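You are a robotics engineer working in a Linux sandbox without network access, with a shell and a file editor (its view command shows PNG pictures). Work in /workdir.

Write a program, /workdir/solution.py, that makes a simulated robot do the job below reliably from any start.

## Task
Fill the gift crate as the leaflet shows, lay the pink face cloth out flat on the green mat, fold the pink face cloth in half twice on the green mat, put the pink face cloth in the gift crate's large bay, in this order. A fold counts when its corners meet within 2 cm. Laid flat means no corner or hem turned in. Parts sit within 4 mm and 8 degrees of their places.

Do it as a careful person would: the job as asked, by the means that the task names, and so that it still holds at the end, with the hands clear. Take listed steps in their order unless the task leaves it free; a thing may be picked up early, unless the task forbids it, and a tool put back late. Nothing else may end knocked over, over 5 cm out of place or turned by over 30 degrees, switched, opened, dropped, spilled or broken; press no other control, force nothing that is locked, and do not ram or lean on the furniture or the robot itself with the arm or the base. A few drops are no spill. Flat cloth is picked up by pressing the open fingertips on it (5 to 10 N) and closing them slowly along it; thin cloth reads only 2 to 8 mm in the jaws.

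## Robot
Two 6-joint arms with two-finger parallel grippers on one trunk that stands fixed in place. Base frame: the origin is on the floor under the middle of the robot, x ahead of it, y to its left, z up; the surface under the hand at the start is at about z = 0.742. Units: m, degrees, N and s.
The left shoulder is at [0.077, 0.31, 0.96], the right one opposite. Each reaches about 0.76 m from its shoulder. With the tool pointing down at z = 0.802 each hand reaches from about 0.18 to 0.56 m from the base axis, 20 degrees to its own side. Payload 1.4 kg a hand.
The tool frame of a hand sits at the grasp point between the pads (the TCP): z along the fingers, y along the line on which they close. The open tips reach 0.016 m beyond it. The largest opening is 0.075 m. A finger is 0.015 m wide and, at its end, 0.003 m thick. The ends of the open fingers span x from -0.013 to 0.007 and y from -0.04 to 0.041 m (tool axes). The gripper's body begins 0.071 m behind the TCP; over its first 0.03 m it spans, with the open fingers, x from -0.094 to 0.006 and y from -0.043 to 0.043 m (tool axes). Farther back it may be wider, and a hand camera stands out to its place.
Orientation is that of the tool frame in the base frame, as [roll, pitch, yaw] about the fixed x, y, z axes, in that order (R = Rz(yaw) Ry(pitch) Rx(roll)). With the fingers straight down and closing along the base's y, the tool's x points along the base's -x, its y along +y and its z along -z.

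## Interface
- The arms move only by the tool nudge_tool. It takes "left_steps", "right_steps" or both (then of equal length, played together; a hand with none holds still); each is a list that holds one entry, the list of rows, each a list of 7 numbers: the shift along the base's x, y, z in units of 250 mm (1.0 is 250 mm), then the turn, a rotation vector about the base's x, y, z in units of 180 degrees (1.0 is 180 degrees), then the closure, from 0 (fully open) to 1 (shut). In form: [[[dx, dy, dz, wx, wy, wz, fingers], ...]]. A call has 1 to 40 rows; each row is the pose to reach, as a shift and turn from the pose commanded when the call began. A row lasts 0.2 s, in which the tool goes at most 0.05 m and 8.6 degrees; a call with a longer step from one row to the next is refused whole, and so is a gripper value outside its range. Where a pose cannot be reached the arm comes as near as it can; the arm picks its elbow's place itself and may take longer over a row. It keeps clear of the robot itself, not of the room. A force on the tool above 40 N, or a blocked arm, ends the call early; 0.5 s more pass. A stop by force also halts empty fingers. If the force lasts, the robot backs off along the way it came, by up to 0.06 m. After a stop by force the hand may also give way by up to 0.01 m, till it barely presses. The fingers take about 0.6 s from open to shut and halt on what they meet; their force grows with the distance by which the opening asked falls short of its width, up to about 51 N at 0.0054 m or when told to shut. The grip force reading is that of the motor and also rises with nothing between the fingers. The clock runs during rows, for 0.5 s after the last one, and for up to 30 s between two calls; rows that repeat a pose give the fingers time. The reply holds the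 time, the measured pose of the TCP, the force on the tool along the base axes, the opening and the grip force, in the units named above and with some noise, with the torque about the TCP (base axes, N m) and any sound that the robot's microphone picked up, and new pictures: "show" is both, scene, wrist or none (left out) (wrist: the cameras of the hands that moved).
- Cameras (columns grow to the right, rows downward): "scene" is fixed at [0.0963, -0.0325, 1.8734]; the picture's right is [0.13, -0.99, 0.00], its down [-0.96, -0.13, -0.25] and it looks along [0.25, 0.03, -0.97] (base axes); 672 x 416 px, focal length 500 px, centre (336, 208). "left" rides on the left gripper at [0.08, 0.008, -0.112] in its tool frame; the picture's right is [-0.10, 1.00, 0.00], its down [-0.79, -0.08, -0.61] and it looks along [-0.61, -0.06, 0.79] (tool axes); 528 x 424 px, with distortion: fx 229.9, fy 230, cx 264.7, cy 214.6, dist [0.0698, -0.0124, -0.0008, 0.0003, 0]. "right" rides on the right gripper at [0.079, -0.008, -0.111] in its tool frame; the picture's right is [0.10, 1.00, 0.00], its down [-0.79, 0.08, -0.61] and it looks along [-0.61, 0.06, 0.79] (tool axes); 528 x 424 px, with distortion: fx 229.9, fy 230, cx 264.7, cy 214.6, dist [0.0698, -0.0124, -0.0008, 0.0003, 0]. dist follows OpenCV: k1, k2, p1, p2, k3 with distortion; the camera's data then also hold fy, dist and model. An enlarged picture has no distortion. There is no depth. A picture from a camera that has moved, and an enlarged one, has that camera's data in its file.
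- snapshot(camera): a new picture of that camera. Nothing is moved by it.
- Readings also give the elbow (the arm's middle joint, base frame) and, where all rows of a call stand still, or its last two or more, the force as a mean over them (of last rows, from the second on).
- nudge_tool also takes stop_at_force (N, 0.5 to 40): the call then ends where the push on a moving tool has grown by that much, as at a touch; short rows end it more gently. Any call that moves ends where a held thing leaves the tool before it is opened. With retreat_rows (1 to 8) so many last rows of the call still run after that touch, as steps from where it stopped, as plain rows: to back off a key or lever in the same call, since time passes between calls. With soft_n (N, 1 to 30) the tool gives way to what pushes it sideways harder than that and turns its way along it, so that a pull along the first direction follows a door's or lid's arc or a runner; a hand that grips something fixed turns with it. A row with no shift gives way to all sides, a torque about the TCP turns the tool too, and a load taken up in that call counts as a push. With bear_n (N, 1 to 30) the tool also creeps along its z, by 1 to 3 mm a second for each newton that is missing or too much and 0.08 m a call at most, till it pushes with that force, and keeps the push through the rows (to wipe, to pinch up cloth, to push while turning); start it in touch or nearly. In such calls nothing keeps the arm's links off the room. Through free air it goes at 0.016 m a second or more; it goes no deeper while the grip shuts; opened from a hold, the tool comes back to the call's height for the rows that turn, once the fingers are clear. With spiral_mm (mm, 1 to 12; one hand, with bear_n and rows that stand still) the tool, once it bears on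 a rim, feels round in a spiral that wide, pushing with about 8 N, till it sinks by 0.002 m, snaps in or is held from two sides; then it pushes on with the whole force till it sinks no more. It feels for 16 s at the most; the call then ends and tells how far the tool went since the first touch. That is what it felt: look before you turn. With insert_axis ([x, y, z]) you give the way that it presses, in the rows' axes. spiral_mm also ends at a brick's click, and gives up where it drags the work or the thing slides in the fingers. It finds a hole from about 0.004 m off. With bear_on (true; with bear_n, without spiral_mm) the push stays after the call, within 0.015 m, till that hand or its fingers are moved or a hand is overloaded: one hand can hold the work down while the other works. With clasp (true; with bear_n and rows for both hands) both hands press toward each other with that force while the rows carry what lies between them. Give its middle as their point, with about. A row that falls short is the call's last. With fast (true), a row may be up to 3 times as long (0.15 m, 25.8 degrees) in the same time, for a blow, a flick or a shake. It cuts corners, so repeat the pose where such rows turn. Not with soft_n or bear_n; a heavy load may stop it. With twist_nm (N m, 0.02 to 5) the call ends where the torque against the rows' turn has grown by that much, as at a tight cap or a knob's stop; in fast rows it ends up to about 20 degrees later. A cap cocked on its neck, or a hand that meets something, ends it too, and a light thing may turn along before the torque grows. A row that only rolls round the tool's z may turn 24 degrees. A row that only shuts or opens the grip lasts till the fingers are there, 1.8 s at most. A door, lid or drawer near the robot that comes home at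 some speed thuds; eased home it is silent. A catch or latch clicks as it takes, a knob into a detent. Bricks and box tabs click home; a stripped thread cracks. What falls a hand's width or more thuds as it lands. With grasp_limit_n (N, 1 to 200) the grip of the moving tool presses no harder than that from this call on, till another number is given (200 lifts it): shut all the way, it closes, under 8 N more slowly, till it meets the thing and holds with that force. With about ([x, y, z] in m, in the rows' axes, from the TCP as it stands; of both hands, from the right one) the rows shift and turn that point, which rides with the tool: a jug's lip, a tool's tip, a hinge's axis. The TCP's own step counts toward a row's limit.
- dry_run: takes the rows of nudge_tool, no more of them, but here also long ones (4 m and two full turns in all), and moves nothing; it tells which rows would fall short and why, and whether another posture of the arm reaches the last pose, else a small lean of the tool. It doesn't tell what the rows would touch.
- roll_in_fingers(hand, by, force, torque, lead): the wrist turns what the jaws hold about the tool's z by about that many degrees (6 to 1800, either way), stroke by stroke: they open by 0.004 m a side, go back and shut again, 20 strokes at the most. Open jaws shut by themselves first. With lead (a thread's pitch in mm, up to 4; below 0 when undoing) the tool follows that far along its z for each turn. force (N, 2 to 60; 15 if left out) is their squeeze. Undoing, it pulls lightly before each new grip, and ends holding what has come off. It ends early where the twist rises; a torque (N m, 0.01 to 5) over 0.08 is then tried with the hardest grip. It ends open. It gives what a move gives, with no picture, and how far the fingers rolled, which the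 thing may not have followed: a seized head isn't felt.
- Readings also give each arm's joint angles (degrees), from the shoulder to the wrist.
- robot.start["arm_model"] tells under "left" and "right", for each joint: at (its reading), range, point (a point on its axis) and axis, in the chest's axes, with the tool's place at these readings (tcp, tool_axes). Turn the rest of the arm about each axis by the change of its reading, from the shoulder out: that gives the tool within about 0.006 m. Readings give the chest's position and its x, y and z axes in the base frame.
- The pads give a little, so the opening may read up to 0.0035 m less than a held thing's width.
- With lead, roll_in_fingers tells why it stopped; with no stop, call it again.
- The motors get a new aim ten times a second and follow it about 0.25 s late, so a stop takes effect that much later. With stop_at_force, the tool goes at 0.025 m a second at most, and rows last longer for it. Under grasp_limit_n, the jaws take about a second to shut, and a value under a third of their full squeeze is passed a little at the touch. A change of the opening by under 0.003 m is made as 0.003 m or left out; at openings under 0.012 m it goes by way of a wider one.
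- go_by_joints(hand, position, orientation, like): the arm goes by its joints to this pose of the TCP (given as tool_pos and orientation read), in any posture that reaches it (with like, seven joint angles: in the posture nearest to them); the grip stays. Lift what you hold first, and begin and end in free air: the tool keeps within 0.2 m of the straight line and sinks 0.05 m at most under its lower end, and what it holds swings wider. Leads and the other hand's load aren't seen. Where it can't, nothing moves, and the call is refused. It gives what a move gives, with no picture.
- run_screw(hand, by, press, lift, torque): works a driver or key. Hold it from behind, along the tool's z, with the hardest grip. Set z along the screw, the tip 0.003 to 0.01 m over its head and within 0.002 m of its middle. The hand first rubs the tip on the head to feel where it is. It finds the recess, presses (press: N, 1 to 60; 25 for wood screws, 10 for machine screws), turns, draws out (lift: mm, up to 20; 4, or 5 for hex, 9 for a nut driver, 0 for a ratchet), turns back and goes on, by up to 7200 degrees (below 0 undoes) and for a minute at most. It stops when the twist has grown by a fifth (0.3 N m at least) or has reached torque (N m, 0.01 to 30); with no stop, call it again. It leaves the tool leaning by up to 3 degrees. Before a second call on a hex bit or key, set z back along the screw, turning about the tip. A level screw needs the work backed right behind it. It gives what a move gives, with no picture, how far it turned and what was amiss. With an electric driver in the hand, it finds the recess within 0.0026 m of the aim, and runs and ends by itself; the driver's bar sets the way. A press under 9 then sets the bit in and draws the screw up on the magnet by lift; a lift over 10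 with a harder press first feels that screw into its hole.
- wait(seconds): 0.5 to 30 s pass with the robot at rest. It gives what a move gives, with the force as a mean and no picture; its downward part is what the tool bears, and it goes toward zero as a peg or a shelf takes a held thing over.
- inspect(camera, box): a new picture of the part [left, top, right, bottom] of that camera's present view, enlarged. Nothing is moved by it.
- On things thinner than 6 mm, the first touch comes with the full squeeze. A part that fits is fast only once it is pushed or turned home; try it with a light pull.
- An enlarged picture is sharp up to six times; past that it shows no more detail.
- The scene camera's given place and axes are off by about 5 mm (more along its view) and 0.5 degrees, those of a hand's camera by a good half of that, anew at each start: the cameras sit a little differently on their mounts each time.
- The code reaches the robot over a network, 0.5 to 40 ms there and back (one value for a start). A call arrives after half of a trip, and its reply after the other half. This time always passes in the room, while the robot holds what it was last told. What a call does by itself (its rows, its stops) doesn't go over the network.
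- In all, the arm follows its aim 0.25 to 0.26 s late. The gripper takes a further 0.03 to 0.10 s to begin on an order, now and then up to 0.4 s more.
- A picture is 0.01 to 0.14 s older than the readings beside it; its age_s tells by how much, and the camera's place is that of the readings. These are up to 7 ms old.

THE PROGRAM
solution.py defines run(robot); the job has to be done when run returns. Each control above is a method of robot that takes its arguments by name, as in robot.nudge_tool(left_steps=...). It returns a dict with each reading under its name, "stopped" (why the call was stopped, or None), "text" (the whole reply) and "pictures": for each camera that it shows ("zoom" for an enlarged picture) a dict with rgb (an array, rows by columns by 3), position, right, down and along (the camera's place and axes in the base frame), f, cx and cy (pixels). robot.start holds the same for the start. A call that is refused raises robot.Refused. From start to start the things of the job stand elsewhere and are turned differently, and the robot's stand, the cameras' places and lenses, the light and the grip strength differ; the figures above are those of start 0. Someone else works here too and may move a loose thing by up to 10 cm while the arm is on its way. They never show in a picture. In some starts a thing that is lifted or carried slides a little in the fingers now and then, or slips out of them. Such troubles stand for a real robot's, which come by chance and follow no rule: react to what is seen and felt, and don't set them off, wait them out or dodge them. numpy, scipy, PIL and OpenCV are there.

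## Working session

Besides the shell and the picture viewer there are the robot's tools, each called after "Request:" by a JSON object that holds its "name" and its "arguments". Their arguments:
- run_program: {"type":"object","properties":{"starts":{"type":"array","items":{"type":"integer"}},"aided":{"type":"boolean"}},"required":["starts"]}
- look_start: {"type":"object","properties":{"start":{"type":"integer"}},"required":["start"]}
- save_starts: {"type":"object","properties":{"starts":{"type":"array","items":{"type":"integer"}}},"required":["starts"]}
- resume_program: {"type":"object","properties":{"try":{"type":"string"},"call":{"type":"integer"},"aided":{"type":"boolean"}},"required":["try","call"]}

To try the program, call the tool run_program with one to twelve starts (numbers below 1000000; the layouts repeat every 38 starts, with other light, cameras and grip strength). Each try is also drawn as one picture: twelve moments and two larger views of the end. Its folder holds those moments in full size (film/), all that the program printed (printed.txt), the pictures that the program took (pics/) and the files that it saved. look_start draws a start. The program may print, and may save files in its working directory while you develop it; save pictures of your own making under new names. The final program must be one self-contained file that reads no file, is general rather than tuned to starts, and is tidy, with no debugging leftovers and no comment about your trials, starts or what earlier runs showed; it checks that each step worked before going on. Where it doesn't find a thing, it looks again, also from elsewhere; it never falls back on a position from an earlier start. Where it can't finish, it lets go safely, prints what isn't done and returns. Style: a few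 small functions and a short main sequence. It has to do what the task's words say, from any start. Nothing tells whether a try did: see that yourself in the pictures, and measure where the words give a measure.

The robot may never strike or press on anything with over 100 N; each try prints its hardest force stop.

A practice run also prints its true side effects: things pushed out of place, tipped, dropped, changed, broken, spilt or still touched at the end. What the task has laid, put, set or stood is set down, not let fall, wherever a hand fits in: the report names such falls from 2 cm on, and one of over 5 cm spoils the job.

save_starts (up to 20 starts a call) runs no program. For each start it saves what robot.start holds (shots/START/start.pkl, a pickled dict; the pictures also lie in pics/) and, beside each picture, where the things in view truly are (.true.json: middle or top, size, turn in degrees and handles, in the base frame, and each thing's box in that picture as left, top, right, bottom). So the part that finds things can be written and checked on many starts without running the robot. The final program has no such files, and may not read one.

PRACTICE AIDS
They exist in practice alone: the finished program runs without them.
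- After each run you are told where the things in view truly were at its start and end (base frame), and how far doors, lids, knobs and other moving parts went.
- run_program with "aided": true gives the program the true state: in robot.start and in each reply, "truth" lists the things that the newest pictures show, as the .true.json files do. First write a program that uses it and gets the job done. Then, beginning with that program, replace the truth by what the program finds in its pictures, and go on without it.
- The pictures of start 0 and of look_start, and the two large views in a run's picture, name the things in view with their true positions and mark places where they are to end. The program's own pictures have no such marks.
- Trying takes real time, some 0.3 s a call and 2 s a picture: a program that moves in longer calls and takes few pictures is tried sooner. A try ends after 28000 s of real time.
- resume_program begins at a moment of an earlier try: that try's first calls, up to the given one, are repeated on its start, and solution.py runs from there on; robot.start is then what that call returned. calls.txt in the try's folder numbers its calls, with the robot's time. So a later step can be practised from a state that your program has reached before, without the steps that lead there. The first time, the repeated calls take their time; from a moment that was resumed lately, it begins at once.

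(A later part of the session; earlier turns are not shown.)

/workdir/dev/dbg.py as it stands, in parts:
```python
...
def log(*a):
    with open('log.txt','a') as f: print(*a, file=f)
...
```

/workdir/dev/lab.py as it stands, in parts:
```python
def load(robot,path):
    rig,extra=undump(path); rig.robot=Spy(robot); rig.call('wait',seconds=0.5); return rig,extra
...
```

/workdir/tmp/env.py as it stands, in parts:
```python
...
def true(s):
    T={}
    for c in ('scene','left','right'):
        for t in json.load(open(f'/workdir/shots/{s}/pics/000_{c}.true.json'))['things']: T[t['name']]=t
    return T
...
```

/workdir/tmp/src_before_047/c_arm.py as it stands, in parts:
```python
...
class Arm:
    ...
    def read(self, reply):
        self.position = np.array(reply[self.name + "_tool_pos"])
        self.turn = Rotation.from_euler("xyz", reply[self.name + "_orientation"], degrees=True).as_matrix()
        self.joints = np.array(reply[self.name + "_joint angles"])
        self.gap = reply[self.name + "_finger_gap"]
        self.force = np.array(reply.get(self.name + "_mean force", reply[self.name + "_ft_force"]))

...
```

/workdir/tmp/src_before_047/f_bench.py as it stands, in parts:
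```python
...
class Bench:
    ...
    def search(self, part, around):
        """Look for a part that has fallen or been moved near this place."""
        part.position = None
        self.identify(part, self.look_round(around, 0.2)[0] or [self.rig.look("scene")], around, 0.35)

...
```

```bash
cd /workdir && cat > tmp/h1.py <<'E'
import sys,re,glob
for f in sorted(sum([glob.glob(f'runs/{r}_start*/log.txt') for r in sys.argv[1:]],[])):
    L=open(f).read().split('\n')
    for i,l in enumerate(L):
        if ' scoop ' in l:
            seg=L[i:i+30]; 
            end=next((k for k,s in enumerate(seg[1:],1) if 'CLOTH' in s),len(seg)-1)
            gaps=[re.search(r'gap([\d.]+)',s).group(1) for s in seg[:end] if s.startswith((' shut',' draw'))]
            pre=[s for s in L[:i] if 'CLOTH' in s][-1]; st=[s for s in L[:i] if 'STACK 4' in s][-1:]
            mx=lambda s:(re.search(r'MAX (\d+)',s) or [0,'-'])[1]
            post=[s for s in seg[end:end+4] if 'STACK' in s][:1]
            g=lambda s:' '.join(s[0].split()[4:8]) if s else ''
            print(f.split('/')[1][:3],f.split('/')[1][9:].rjust(2),l.split()[-1],gaps,'pre',mx(pre),g(st),'| post',mx(seg[end]),g(post), seg[end].split('|')[-1][10:75])
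E
python3 tmp/h1.py 047 048; cat src/h_cloth.py
```

```text
047  1 30 ['10.3', '9.9', '9.5'] pre 17 spread 15 true 17 | post 25 spread 33 true 25  top 0.778 30[5,-17] 21[2,-24] 01[-1,-8] 32[2,-1] c1[341,-246] MA
047  1 30 [] pre 11 spread 11 true 11 | post -  ed = CLOTH_STEPS[done](bench, cloth, misses)
047 10 30 ['11.8', '11.5', '11.2'] pre 19 spread 17 true 19 | post 18 spread 16 true 18  top 0.777 30[8,-16] 21[-4,-1] 01[-9,13] 32[3,-2] c1[310,-406] MA
047 12 30 ['11.0', '10.3', '10.3'] pre 13 spread 15 true 13 | post 13 spread 10 true 13  top 0.776 30[-4,-2] 21[5,-10] 01[10,-8] 32[1,0] c1[334,-403] MAX
047 15 30 ['10.6', '10.4', '10.2'] pre 13 spread 14 true 13 | post 18 spread 10 true 18  top 0.784 30[7,-2] 21[-8,5] 01[-3,-6] 32[12,-13] c1[343,-311] MA
047 17 30 ['10.5', '9.9', '9.9'] pre 15 spread 14 true 15 | post 13 spread 8 true 13  top 0.784 30[-7,-3] 21[-4,3] 01[6,12] 32[3,6] c1[439,-461] MAX 1
047 19 30 ['11.2', '10.6', '10.6'] pre 13 spread 14 true 13 | post 16 spread 12 true 16  top 0.783 30[7,-2] 21[-8,7] 01[-5,-3] 32[10,-12] c1[389,-504] MA
047 21 30 ['10.8', '10.3', '10.1'] pre 15 spread 16 true 15 | post 18 spread 16 true 18  top 0.773 30[2,-18] 21[2,-8] 01[2,6] 32[2,-4] c1[342,-412] MAX 1
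047 22 30 ['11.0', '10.3', '10.1'] pre 11 spread 12 true 11 | post 13 spread 43 true 13  top 0.777 30[-2,-7] 21[1,-9] 01[6,-5] 32[3,-3] c1[388,-451] MAX 
047 22 30 ['11.5', '11.1', '10.9'] pre 19 spread 18 true 19 | post 17 spread 17 true 17  top 0.778 30[-3,7] 21[5,16] 01[7,1] 32[-1,-8] c1[383,-463] MAX 1
047 23 30 ['11.0', '10.4', '10.2'] pre 14 spread 15 true 14 | post 11 spread 6 true 11  top 0.774 30[-1,-6] 21[7,-9] 01[6,-4] 32[-2,-1] c1[298,-507] MAX
047  3 30 ['11.8', '10.9', '10.6'] pre 15 spread 15 true 15 | post 17 spread 17 true 17  top 0.785 30[-11,3] 21[5,-6] 01[11,-13] 32[-5,-4] c1[335,-494] M
047  8 30 ['10.9', '10.5', '10.5'] pre 11 spread 11 true 11 | post 10 spread 9 true 10  top 0.773 30[-2,-8] 21[2,-9] 01[0,-2] 32[-4,-1] c1[437,-408] MAX
048 24 30 ['10.9', '10.1', '10.1'] pre 11 spread 10 true 11 | post 16 spread 13 true 16  top 0.777 30[8,-10] 21[4,-9] 01[3,-1] 32[7,-2] c1[386,-361] MAX 
048 25 30 ['10.8', '10.5', '10.3'] pre 15 spread 16 true 15 | post 16 spread 17 true 16  top 0.776 30[3,-16] 21[7,-10] 01[3,6] 32[-1,0] c1[338,-361] MAX 
048 28 30 ['10.5', '10.2', '9.9'] pre 12 spread 10 true 12 | post 16 spread 11 true 16  top 0.774 30[7,-7] 21[2,-9] 01[6,-2] 32[11,0] c1[388,-361] MAX 1
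048 29 30 ['10.5', '10.2', '10.2'] pre 9 spread 11 true 9 | post 12 spread 15 true 12  top 0.78 30[7,-9] 21[8,-8] 01[1,2] 32[0,1] c1[308,-418] MAX 12
048 30 30 ['11.4', '10.6', '10.4'] pre 6 spread 8 true 6 | post 10 spread 11 true 10  top 0.775 30[3,-9] 21[4,-8] 01[2,0] 32[1,-1] c1[340,-509] MAX 10
048 31 30 ['11.0', '10.6', '10.3'] pre 11 spread 11 true 11 | post 14 spread 11 true 14  top 0.773 30[6,-10] 21[1,-9] 01[1,-2] 32[6,-3] c1[329,-497] MAX 
048 33 18 ['10.9', '10.5', '10.1'] pre 10 spread 9 true 10 | post 13 spread 14 true 13  top 0.775 30[5,-12] 21[2,-8] 01[3,2] 32[6,-2] c1[338,-655] MAX 1
048 34 30 ['11.3', '11.0', '10.6'] pre 8 spread 11 true 8 | post 14 spread 16 true 14  top 0.777 30[3,-13] 21[4,-6] 01[-2,7] 32[-3,0] c1[394,-415] MAX 
048 35 30 ['10.2', '9.3', '9.0'] pre 14 spread 14 true 14 | post 26 spread 17 true 26  top 0.78 30[8,-15] 21[7,-24] 01[0,-10] 32[1,-1] c1[304,-444] MAX


# ---------------------------------------------------------------- seeing the cloth

CLOTH, LAYER, STEP = 0.26, 0.005, 0.002  # its side, its thickness, and the grid on which it is mapped


def cloth_evidence(rig, view, points, z):
    """1 where a view shows cloth at points of a level plane, -1 where it shows mat, table or crate, else 0."""
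    tints, seen = from_above(view, points, z)
    no_arm = view.hidden.any()
    beside = np.maximum(is_table(tints) * no_arm, is_wood(tints)) * (rig.off_mat(points) > -0.01)
    return seen * (is_pink(tints) - np.maximum(is_green(tints), beside))


@dataclass
class Corner:
    """A corner that lies bare on the mat, the way from it into the cloth, and how clearly it shows."""
    place: np.ndarray
    inward: np.ndarray
    score: float


class Cloth:
    """The cloth's outline as several views show it, and how surely each place is cloth."""

    def __init__(self, rig, views, layers, around):
        self.points = grid(around, 0.34, STEP)
        self.heights = [MAT_Z + LAYER * layers] + [MAT_Z + 0.002] * int(rig.off_mat(around) < 0)  # the crate hides its foot
        sights = np.array([cloth_evidence(rig, view, self.points, z) for view in views for z in self.heights])
        self.evidence = np.float32(sights.sum(0) / np.maximum(abs(sights).sum(0), 3))
        mask = cv2.morphologyEx(np.uint8((sights.min(0) > -0.3) & (self.evidence > 0.3)), cv2.MORPH_OPEN, disc(1))
        found = max(cv2.findContours(mask, cv2.RETR_EXTERNAL, cv2.CHAIN_APPROX_NONE)[0], key=cv2.contourArea,
                    default=np.zeros((1, 1, 2), np.int32))
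        self.mask = cv2.drawContours(0 * mask, [found], 0, 1, -1)
        self.outline = self.points[found[:, 0, 1], found[:, 0, 0]]
        self.area, self.middle = self.mask.sum() * STEP ** 2, self.points[self.mask > 0].mean(0)

    def bare_corners(self):
        """The places that look most like a right-angled corner lying flat."""
        around, directions, scores = grid(np.zeros(2), 0.04, STEP), np.arange(0, 360, 7.5), []
        weight = (length(around) > 0.002) * (length(around) < 0.04) / (length(around) + 0.004)
        for direction in directions:
            off = wrap(bearing(np.moveaxis(around, -1, 0)) - direction)
            sectors = [(1, -38, 0), (1, 0, 38), (-1, -100, -54), (-1, 54, 100)]
            kernels = [sign * weight * (off >= low) * (off <= high) for sign, low, high in sectors] + [-weight * (abs(off) > 100)]
            fits = [cv2.filter2D(self.evidence, -1, np.float32(kernel / abs(kernel.sum()))) for kernel in kernels]
            scores.append((2 * np.mean(fits, 0) + np.min(fits, 0)) / 3)
        best, direction = np.max(scores, 0) * cv2.dilate(self.mask, disc(2)), directions[np.argmax(scores, 0)]
        peaks = (best == ndimage.maximum_filter(best, 15)) & (best > 0.3)
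        corners = [Corner(*found) for found in zip(self.points[peaks], heading(direction[peaks]).T, best[peaks])]
        return sorted(corners, key=lambda corner: -corner.score)[:8]

    def frame(self, yaw):
        """The outline's own corners, taken as a rectangle turned about so: near right, far right, far left, near left."""
        turned = cv2.minAreaRect(np.float32(self.outline))[2]
        diagonals = rectangle((2, 2), yaw=yaw + wrap(turned - yaw, 90))
        reach = self.outline @ diagonals.T
        return np.array([self.outline[column > column.max() - 0.0015].mean(0) for column in reach.T]) + diagonals * STEP / 2

    def is_flat(self):
        """Whether it lies open, with no corner or hem turned in."""
        corners = self.frame(0)
        sides = length(corners - np.roll(corners, 1, 0))
        return sides.min() > CLOTH - 0.008 and length(corners[:2] - corners[2:]).min() > 1.414 * CLOTH - 0.008 and (
            self.area > 0.94 * CLOTH ** 2)

    def has_moved(self, rig, views):
        """Whether these views show the mat where the cloth was."""
        inner = self.points[cv2.erode(self.mask, disc(4)) > 0]
        sights = [np.max([cloth_evidence(rig, view, inner, z) for z in self.heights], 0) for view in views]
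        return any((sight < -0.5).sum() * STEP ** 2 > 3e-4 for sight in sights)


def see_cloth(rig, layers, expected):
    """Look at the cloth with all the cameras: within these corners, and again where it reaches beyond them."""
    for _ in range(3):
        views, middle = [], expected.mean(0)
        frame = at(expected + 0.025 * np.sign(expected - middle), MAT_Z)
        for arm in sorted(rig.arms, key=lambda arm: length(arm.position[:2] - middle)):
            rig.park(rig.other(arm))
            views += [rig.look(arm.name) for _ in tour(rig, arm, frame, 2, apart=55)]
        rig.park(arm)
        views.append(rig.look("scene", at(rectangle((0.5, 0.5), middle), MAT_Z)))
        cloth = Cloth(rig, views, layers, middle)
        note_cloth(rig, cloth, views)
        if cloth.area < 0.15 * CLOTH ** 2:
            expected = rig.mat_corners()
        elif (abs(cloth.outline - middle) < abs(expected - middle).max(0) + 0.045).all():
            return cloth
        else:
            expected = cloth.frame(0)
    raise Trouble("the cloth was not found")


def corner_patch(view, place, outward, z):
    """A fine level grid round a corner, whose rows and columns run out over its two edges, and what a view shows there."""
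    points = grid(np.array([-0.015, -0.015]), 0.045, 0.0005) @ spin(outward - 45)[:2, :2].T + place
    return points, *from_above(view, points, z)


def outer_corner(view, place, outward, z, within):
    """The corner of the box round all the cloth that reaches within this distance of its farthest tip."""
    points, tints, seen = corner_patch(view, place, outward, z)
    pink = np.uint8(seen & (cv2.GaussianBlur(np.float32(is_pink(tints)), (0, 0), 1) > 0.5))
    cells = np.argwhere(cv2.morphologyEx(pink, cv2.MORPH_OPEN, disc(2)))
    if not len(cells):
        return points[0, 0]
    return points[tuple(cells[cells.sum(1) >= cells.sum(1).max() - 2000 * within].max(0))]


def top_corner(view, place, outward, z):
    """The corner of the uppermost sheet: where the first sharp edges meet, as one goes outward from its middle."""
    points, tints, _ = corner_patch(view, place, outward, z)
    shade, scores = np.float32(tints[..., 2] + 0.7 * tints[..., 0]), []
    for image in (shade, shade.T):
        slope = abs(cv2.Sobel(cv2.GaussianBlur(image, (0, 0), 1.2, sigmaY=3), -1, 1, 0))
        sharp = cv2.morphologyEx(slope, cv2.MORPH_TOPHAT, np.ones((1, 13))) * (slope == cv2.dilate(slope, np.ones((1, 7))))
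        edges = np.float32(ramp(sharp / (np.median(slope[:50, :50]) + 1e-6), 3.5, 7))
        first = cv2.GaussianBlur(np.diff(np.maximum.accumulate(edges, 1), prepend=np.float32(0)), (0, 0), 3, sigmaY=0.1)
        scores.append(0.05 + cv2.filter2D(first, -1, np.linspace(0, 1, 40)[:, None], anchor=(0, 39)))
    on_cloth = cv2.dilate(cv2.morphologyEx(np.uint8(is_pink(tints) > 0.5), cv2.MORPH_OPEN, disc(2)), disc(8))
    return points[np.unravel_index((scores[0] * scores[1].T * on_cloth).argmax(), shade.shape)]


@dataclass
class Stack:
    """Corners that lie on one another: the lowest and the uppermost, the way out from them, and how far they are apart,
    in all and along the last fold."""
    corners: np.ndarray
    outward: float
    spread: float = 0.0
    width: float = 0.0

    @property
    def middle(self):
        return self.corners[:, :2].mean(0)

    def slide(self, view):
        """How far this view shows them to have slid."""
        axes, z = spin(self.outward - 45)[:2, :2], self.corners[0, 2]
        expected = axes @ (view.on_plane(view.project(self.corners), z)[:, :2] @ axes).max(0)
        slid = outer_corner(view, expected, self.outward, z, 0.012) - expected
        return slid * (length(slid) < 0.035)


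def see_stack(rig, place, outward, layers, before):
    """Measure the corners near a place: from straight above, and aslant from outside, which shows the lowest. What is
    covered by now is taken from the stack as it was seen before."""
    views = look_along(rig, block((0.11, 0.11), MAT_Z, 0.77, place - 0.015 * heading(outward)), [outward + 180])[1]
    in_crate = rig.off_mat(place) > 0
    low = MAT_Z + (0.006 if in_crate else 0.003)
    high = low + 0.0065 * layers
    found = np.array([outer_corner(views[-1], place, outward, low, 0.0015), top_corner(views[0], place, outward, high),
                      outer_corner(views[0], place, outward, (low + high) / 2, 0.012) - 0.002 * heading(outward)])
    corners = found[:layers]
    if before and length(before.middle - found[0]) < 0.035:
        corners = np.r_[corners, before.corners[:, :2]]
    width, depth = np.ptp(corners @ spin(outward - 45)[:2, :2], axis=0)
    spread = np.hypot(max(width, before.width), depth) if before and in_crate else length(corners[:, None] - corners).max()
    stack = Stack(at(found[:2], np.array([low, high])), outward, spread, width)
    note_stack(rig, stack, found, layers, place, views)
    return stack
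```

```bash
cd /workdir && cat > tmp/h2.py <<'E'
import sys,re,glob
for f in sorted(sum([glob.glob(f'runs/{r}_start*/log.txt') for r in sys.argv[1:]],[])):
    L=open(f).read().split('\n')
    for i,l in enumerate(L):
        if ' scoop ' in l:
            seg=L[i:i+30]; 
            end=next((k for k,s in enumerate(seg[1:],1) if 'CLOTH ' in s),None)
            if end is None: continue
            gaps=[re.search(r'gap([\d.]+)',s).group(1) for s in seg[:end] if s.startswith((' shut',' draw'))]
            pre=[s for s in L[:i] if 'CLOTH ' in s][-1]
            d=lambda s:' '.join(s.split()[3:5])+' '+' '.join(re.findall(r'(?:30|21|01|32)\[.*?\]|MAX \d+',s))
            print(f.split('/')[1][:3],f.split('/')[1][9:].rjust(2),gaps[-1],d(pre),'->',d(seg[end]))
E
python3 tmp/h2.py 047 048
```

```text
047  1 9.5 0.268 [125,124,132,131] 30[1,-17] 21[0,-3] 01[1,12] 32[2,-2] MAX 17 -> 0.289 [132,130,133,143] 30[5,-17] 21[2,-24] 01[-1,-8] 32[2,-1] MAX 25
047 10 11.2 0.263 [122,130,132,134] 30[8,-17] 21[-1,0] 01[-4,14] 32[5,-3] MAX 19 -> 0.275 [127,128,133,140] 30[8,-16] 21[-4,-1] 01[-9,13] 32[3,-2] MAX 18
047 12 10.3 0.267 [135,122,132,128] 30[-7,-5] 21[6,-1] 01[13,1] 32[0,-3] MAX 13 -> 0.278 [134,132,135,135] 30[-4,-2] 21[5,-10] 01[10,-8] 32[1,0] MAX 13
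047 15 10.2 0.266 [132,123,130,131] 30[5,-3] 21[-11,-3] 01[-4,-5] 32[12,-5] MAX 13 -> 0.279 [132,130,133,137] 30[7,-2] 21[-8,5] 01[-3,-6] 32[12,-13] MAX 18
047 17 9.9 0.263 [130,124,127,131] 30[-7,10] 21[-6,4] 01[4,5] 32[3,11] MAX 15 -> 0.278 [132,133,129,136] 30[-7,-3] 21[-4,3] 01[6,12] 32[3,6] MAX 13
047 19 10.6 0.259 [130,126,131,125] 30[5,-3] 21[-11,-6] 01[-6,-7] 32[10,-4] MAX 13 -> 0.276 [132,129,135,134] 30[7,-2] 21[-8,7] 01[-5,-3] 32[10,-12] MAX 16
047 21 10.1 0.264 [129,122,131,131] 30[-6,-14] 21[3,-1] 01[9,8] 32[0,-5] MAX 15 -> 0.275 [134,128,134,140] 30[2,-18] 21[2,-8] 01[2,6] 32[2,-4] MAX 18
047 22 10.1 0.262 [135,121,131,127] 30[-7,-4] 21[0,-3] 01[11,0] 32[4,-1] MAX 11 -> 0.278 [132,130,135,137] 30[-2,-7] 21[1,-9] 01[6,-5] 32[3,-3] MAX 13
047 22 10.9 0.257 [132,121,126,129] 30[-4,0] 21[8,16] 01[7,-2] 32[-5,-18] MAX 19 -> 0.279 [135,131,129,135] 30[-3,7] 21[5,16] 01[7,1] 32[-1,-8] MAX 17
047 23 10.2 0.270 [136,124,132,132] 30[-8,-6] 21[8,-6] 01[14,1] 32[-2,1] MAX 14 -> 0.287 [135,131,139,137] 30[-1,-6] 21[7,-9] 01[6,-4] 32[-2,-1] MAX 11
047  3 10.6 0.264 [133,130,127,126] 30[-12,4] 21[9,2] 01[13,-8] 32[-8,-6] MAX 15 -> 0.278 [133,131,133,137] 30[-11,3] 21[5,-6] 01[11,-13] 32[-5,-4] MAX 17
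047  8 10.5 0.262 [130,124,132,129] 30[-7,-8] 21[1,-5] 01[5,2] 32[-3,-1] MAX 11 -> 0.285 [137,128,137,138] 30[-2,-8] 21[2,-9] 01[0,-2] 32[-4,-1] MAX 10
048 24 10.1 0.272 [132,122,133,132] 30[3,-9] 21[3,-3] 01[6,2] 32[6,-4] MAX 11 -> 0.281 [133,129,133,139] 30[8,-10] 21[4,-9] 01[3,-1] 32[7,-2] MAX 16
048 25 10.3 0.270 [125,128,132,129] 30[-1,-15] 21[6,-5] 01[6,10] 32[-1,0] MAX 15 -> 0.284 [132,132,134,140] 30[3,-16] 21[7,-10] 01[3,6] 32[-1,0] MAX 16
048 28 9.9 0.267 [134,119,134,128] 30[3,-7] 21[1,-4] 01[8,2] 32[10,-1] MAX 12 -> 0.281 [139,127,136,138] 30[7,-7] 21[2,-9] 01[6,-2] 32[11,0] MAX 16
048 29 10.2 0.267 [130,126,133,127] 30[2,-5] 21[7,-3] 01[6,0] 32[1,-2] MAX 9 -> 0.287 [131,135,134,139] 30[7,-9] 21[8,-8] 01[1,2] 32[0,1] MAX 12
048 30 10.4 0.265 [130,123,133,128] 30[-1,-6] 21[2,-2] 01[5,1] 32[2,-3] MAX 6 -> 0.275 [132,134,134,136] 30[3,-9] 21[4,-8] 01[2,0] 32[1,-1] MAX 10
048 31 10.3 0.272 [134,120,134,133] 30[2,-9] 21[2,-5] 01[6,1] 32[6,-3] MAX 11 -> 0.281 [134,125,134,136] 30[6,-10] 21[1,-9] 01[1,-2] 32[6,-3] MAX 14
048 33 10.1 0.268 [128,127,134,131] 30[1,-8] 21[1,-4] 01[6,5] 32[6,1] MAX 10 -> 0.284 [139,131,135,135] 30[5,-12] 21[2,-8] 01[3,2] 32[6,-2] MAX 13
048 34 10.6 0.270 [129,129,132,130] 30[-1,-8] 21[5,-3] 01[3,5] 32[-3,0] MAX 8 -> 0.278 [132,129,134,137] 30[3,-13] 21[4,-6] 01[-2,7] 32[-3,0] MAX 14
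048 35 9.0 0.267 [125,126,132,133] 30[4,-13] 21[5,-5] 01[2,8] 32[1,0] MAX 14 -> 0.293 [132,130,136,142] 30[8,-15] 21[7,-24] 01[0,-10] 32[1,-1] MAX 26
```

```bash
cd /workdir && for s in 048_start26 048_start32; do echo == $s; grep -E "CLOTH|STAGE|STACK|shut|grips" runs/$s/log.txt | sed -E 's/ f\[[-0-9,]*\]//g; s/ (30|21|01|32)\[[-0-9,]*\]//g; s/ c1\[[-0-9,]*\]//' | cut -c1-135; done
```

```text
== 048_start26
241   345 CLOTH 0.335  [84,166,122,211] [216,210] mid [10,-33] | open 0.34 top 0.802
STAGE 0
241   345 grips [(4.74, 1), (3.68, -1), (3.32, 1), (2.97, -1)]
 shut  l [491,-92,746] gap4.7 r [501,-255,744] gap3.0
275   420 CLOTH 1.072 FLAT [261,260,261,268] [366,376] mid [-30,51] | open 0.99 top 0.75 d [266,375,261,260,364,259]
STAGE 1
 shut  l [535,26,742] gap3.4 r [532,-188,746] gap3.6
312   497 CLOTH 0.530  [129,269,120,264] [289,299] mid [-98,54] | open 0.51 top 0.765
322 STACK 2 -130 spread 8 true 6 bot [-2,5] top [-1,3]
333 STACK 2 140 spread 21 true 24 bot [6,4] top [6,8]
STAGE -1
 shut  r [320,-170,748] gap3.6
364   598 CLOTH 0.362  [63,233,145,203] [213,256] mid [18,36] | open 0.36 top 0.79
STAGE 0
364   598 grips [(3.74, -1), (3.43, -1), (2.4, -1)]
 shut  l [396,-60,751] gap8.3 r [532,-204,747] gap6.2
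399   679 CLOTH 0.490  [62,305,98,302] [277,346] mid [-70,94] | open 0.48 top 0.774
414   714 CLOTH 0.501  [64,311,100,300] [279,348] mid [-70,92] | open 0.48 top 0.774
STAGE 0
414   714 grips [(3.53, -1), (3.38, -1), (3.36, -1), (3.21, -1)]
 shut  l [420,90,742] gap4.2 r [330,-37,753] gap7.0
449   797 CLOTH 0.558  [106,332,66,297] [278,367] mid [-70,14] | open 0.53 top 0.772
464   830 CLOTH 0.553  [78,318,69,308] [286,354] mid [-71,15] | open 0.53 top 0.772
STAGE 0
 shut  r [394,-216,746] gap4.2
493   897 CLOTH 0.442  [24,258,103,301] [253,313] mid [-33,50] | open 0.43 top 0.772
STAGE 0
493   897 grips [(4.06, -1), (3.3, 1), (3.11, 1), (3.09, -1)]
 shut  l [349,-66,750] gap2.5 r [495,-206,746] gap7.7
527   979 CLOTH 0.908  [208,241,265,233] [347,320] mid [2,42] | open 0.87 top 0.774 d [238,365,267,197,298,247]
STAGE 0
527   979 grips [(4.0, -1), (3.15, 1), (2.61, -1), (1.99, -1)]
 shut  l [358,10,746] gap4.0 r [350,-175,746] gap7.0
561  1069 CLOTH 0.931  [222,269,268,226] [347,346] mid [-10,26] | open 0.88 top 0.778 d [269,367,267,238,345,235]
STAGE 0
561  1069 grips [(2.02, -1), (1.96, -1), (1.6, -1)]
 shut  l [508,-8,746] gap0.0 r [342,-88,746] gap4.6
592  1154 CLOTH 0.935  [249,266,252,222] [351,347] mid [-13,24] | open 0.89 top 0.769 d [267,365,253,259,348,229]
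STAGE 0
592  1154 grips [(4.97, 1), (4.49, 1), (3.95, -1), (3.82, -1)]
 shut  l [569,-34,745] gap4.3 r [522,-224,745] gap4.6
626  1235 CLOTH 1.069 FLAT [266,265,262,267] [376,374] mid [-29,46] | open 1.0 top 0.751 d [264,377,263,265,373,268]
STAGE 1
 shut  l [542,20,744] gap3.5 r [536,-197,746] gap4.0
663  1313 CLOTH 0.538  [134,266,126,266] [294,298] mid [-89,47] | open 0.51 top 0.761
673 STACK 2 -138 spread 20 true 8 bot [-2,5] top [9,3]
684 STACK 2 132 spread 14 true 15 bot [5,3] top [3,6]
STAGE 2
 shut  r [354,22,750] gap8.2
717  1399 CLOTH 0.266  [129,123,130,132] [181,182] mid [-92,-18] | open 0.26 top 0.785 MAX 15
727 STACK 4 -135 spread 20 true 15 bot [-1,5] top [-3,5]
STAGE -1
 shut stopped in row 7 (right hand): the held thing left the tool; the comma r [329,-184,755] gap7.6
759  1475 CLOTH 0.271  [135,127,133,125] [184,184] mid [-90,-20] | open 0.26 top 0.783 MAX 15
STAGE 0
759  1475 grips [(2.77, -1)]
 shut  l [412,-112,753] gap8.3 r [323,-197,752] gap7.2
795  1560 CLOTH 0.256  [107,156,48,145] [159,174] mid [-104,66] | open 0.26 top 0.787
STAGE 0
795  1560 grips []
 shut  r [316,-67,756] gap3.7
825  1624 CLOTH 0.512  [247,100,211,159] [245,275] mid [1,17] | open 0.5 top 0.774
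STAGE 0
 shut  r [365,-122,746] gap3.7
854  1688 CLOTH 0.507  [64,318,24,301] [312,311] mid [1,65] | open 0.49 top 0.785
STAGE 0
854  1688 grips [(3.54, -1), (3.43, -1), (2.8, -1), (2.76, -1)]
 shut  l [438,91,743] gap4.2 r [393,-105,747] gap3.7
== 048_start32
346   494 CLOTH 0.331  [81,157,144,221] [209,221] mid [50,-38] | open 0.34 top 0.799
STAGE 0
346   494 grips [(4.84, 1), (4.27, -1), (3.03, -1)]
 shut  l [534,-21,746] gap4.6 r [520,-178,747] gap0.0
378   570 CLOTH 0.383  [65,172,151,230] [220,222] mid [59,-48] | open 0.39 top 0.796
STAGE 0
378   570 grips [(4.76, 1)]
 shut  l [551,-37,746] gap6.9 r [519,-189,747] gap5.6
412   657 CLOTH 1.053 FLAT [263,258,262,263] [370,371] mid [-30,-12] | open 1.0 top 0.751 d [265,372,261,262,372,262]
STAGE 1
 shut  l [527,45,747] gap4.0 r [517,-164,748] gap3.6
452   733 CLOTH 0.531  [132,260,130,262] [288,296] mid [-90,-10] | open 0.51 top 0.76
462 STACK 2 -136 spread 12 true 9 bot [0,1] top [2,-1]
473 STACK 2 134 spread 9 true 14 bot [0,-1] top [4,3]
STAGE 2
 shut  r [333,53,749] gap8.6
504   820 CLOTH 0.255  [120,130,134,124] [178,181] mid [-91,-74] | open 0.26 top 0.777 MAX 17
514 STACK 4 -133 spread 19 true 17 bot [0,-1] top [-1,1]
STAGE -1
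 shut  r [315,-149,755] gap1.3
542   903 CLOTH 0.265  [119,131,131,129] [180,181] mid [-90,-60] | open 0.27 top 0.774 MAX 22
STAGE -1
 shut  r [321,-131,754] gap5.9
571   976 CLOTH 0.426  [269,49,269,142] [287,276] mid [-11,-40] | open 0.44 top 0.784
STAGE 0
571   976 grips [(4.41, -1), (4.17, -1), (4.09, 1)]
 shut  l [318,-70,748] gap4.0 r [472,-176,748] gap3.6
606  1052 CLOTH 0.728  [141,219,259,255] [309,297] mid [-52,-14] | open 0.7 top 0.775
STAGE 0
606  1052 grips [(4.93, 1), (4.64, -1), (4.03, 1), (3.7, 1)]
 shut  l [329,54,746] gap3.6 r [521,-24,746] gap4.0
640  1139 CLOTH 1.057 FLAT [265,258,261,262] [376,364] mid [-37,-26] | open 1.0 top 0.75 d [263,375,267,260,367,259]
STAGE 1
 shut  l [512,38,746] gap3.3 r [515,-170,747] gap4.0
678  1215 CLOTH 0.538  [139,262,124,261] [290,295] mid [-95,-31] | open 0.52 top 0.762
688 STACK 2 -135 spread 20 true 17 bot [0,2] top [2,-1]
699 STACK 2 135 spread 10 true 17 bot [1,-2] top [9,4]
STAGE 2
 shut  r [326,30,750] gap8.6
730  1303 CLOTH 0.257  [131,122,132,125] [176,185] mid [-95,-93] | open 0.26 top 0.784 MAX 14
740 STACK 4 -134 spread 20 true 14 bot [0,1] top [-1,1]
STAGE -1
 shut  r [312,-171,755] gap4.6
770  1381 CLOTH 0.567  [232,86,266,162] [248,301] mid [-13,-26] | open 0.55 top 0.773
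STAGE 0
770  1381 grips [(4.21, -1), (3.86, -1), (3.84, 1), (2.93, 1)]
 shut  l [338,-92,747] gap4.6 r [503,-180,747] gap3.6
804  1459 CLOTH 1.024  [267,261,263,230] [368,354] mid [-5,-1] | open 0.96 top 0.759 d [258,347,221,268,369,268]
STAGE 0
804  1459 grips [(4.74, 1), (4.25, -1), (3.89, 1), (3.31, 1)]
 shut  l [551,66,746] gap3.3 r [555,-149,747] gap4.0
838  1535 CLOTH 1.057 FLAT [264,262,268,262] [372,375] mid [-43,-20] | open 1.0 top 0.751 d [266,376,266,265,373,263]
STAGE 1
 shut  l [515,34,746] gap3.3 r [506,-176,747] gap3.6
876  1611 CLOTH 0.546  [132,261,132,263] [291,296] mid [-100,-19] | open 0.52 top 0.77
886 STACK 2 -136 spread 20 true 12 bot [1,2] top [8,-2]
897 STACK 2 134 spread 13 true 14 bot [0,0] top [-1,1]
STAGE 2
 shut  r [323,41,750] gap7.3
928  1700 CLOTH 0.261  [120,129,136,130] [181,183] mid [-102,-81] | open 0.27 top 0.791 MAX 19
938 STACK 4 -133 spread 20 true 19 bot [1,1] top [-1,0]
STAGE -1
 shut  r [305,-160,754] gap3.3
```

```bash
cd /workdir && python3 - <<'E'
import json,glob
for s in (10,13,23,27,29,35):
    T={}
    for f in glob.glob(f'shots/{s}/**/*.true.json',recursive=True):
        d=json.load(open(f)); d=d if isinstance(d,list) else d.get('things',d)
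        for t in d: T[t['name']]=t
    print(s,[(n,t.get('centre') or t.get('top'),t.get('size')) for n,t in T.items() if any(w in n for w in('leaflet','card','mat','crate','guide','sheet'))])
E
grep -n "def fingers_down" -A6 src/a_geometry.py
```

```text
10 [('green mat', [0.333, -0.025, 0.742], [0.406, 0.376]), ("gift crate's large bay", [0.352, -0.35, 0.745], [0.188, 0.19])]
13 [('green mat', [0.333, 0.075, 0.742], [0.406, 0.376]), ("gift crate's large bay", [0.352, -0.25, 0.745], [0.188, 0.19])]
23 [('green mat', [0.333, -0.125, 0.742], [0.406, 0.376]), ("gift crate's large bay", [0.352, -0.45, 0.745], [0.188, 0.19])]
27 [('green mat', [0.333, -0.025, 0.742], [0.406, 0.376]), ("gift crate's large bay", [0.352, -0.35, 0.745], [0.188, 0.19]), ('gift crate', [0.308, -0.35, 0.756], [0.2, 0.29, 0.032]), ('gift leaflet', [0.656, -0.013, 0.873], [0.42, 0.193, 0.265])]
29 [('green mat', [0.333, -0.025, 0.742], [0.406, 0.376]), ("gift crate's large bay", [0.352, -0.35, 0.745], [0.188, 0.19]), ('gift crate', [0.308, -0.35, 0.756], [0.2, 0.29, 0.032])]
35 [('green mat', [0.333, -0.075, 0.742], [0.406, 0.376]), ("gift crate's large bay", [0.352, -0.4, 0.745], [0.188, 0.19]), ('gift crate', [0.308, -0.4, 0.756], [0.2, 0.29, 0.032])]
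76:def fingers_down(yaw, lean=0.0):
77-    """Tool axes with the jaws level, the camera behind as seen along yaw, and the fingers leaning ahead."""
78-    return spin(yaw) @ rot([0, -np.radians(lean), 0]) @ np.diag([-1.0, 1.0, -1.0])
79-
80-
81-def rectangle(size, centre=(0, 0), yaw=0.0):
82-    """Corners, counterclockwise."""
```

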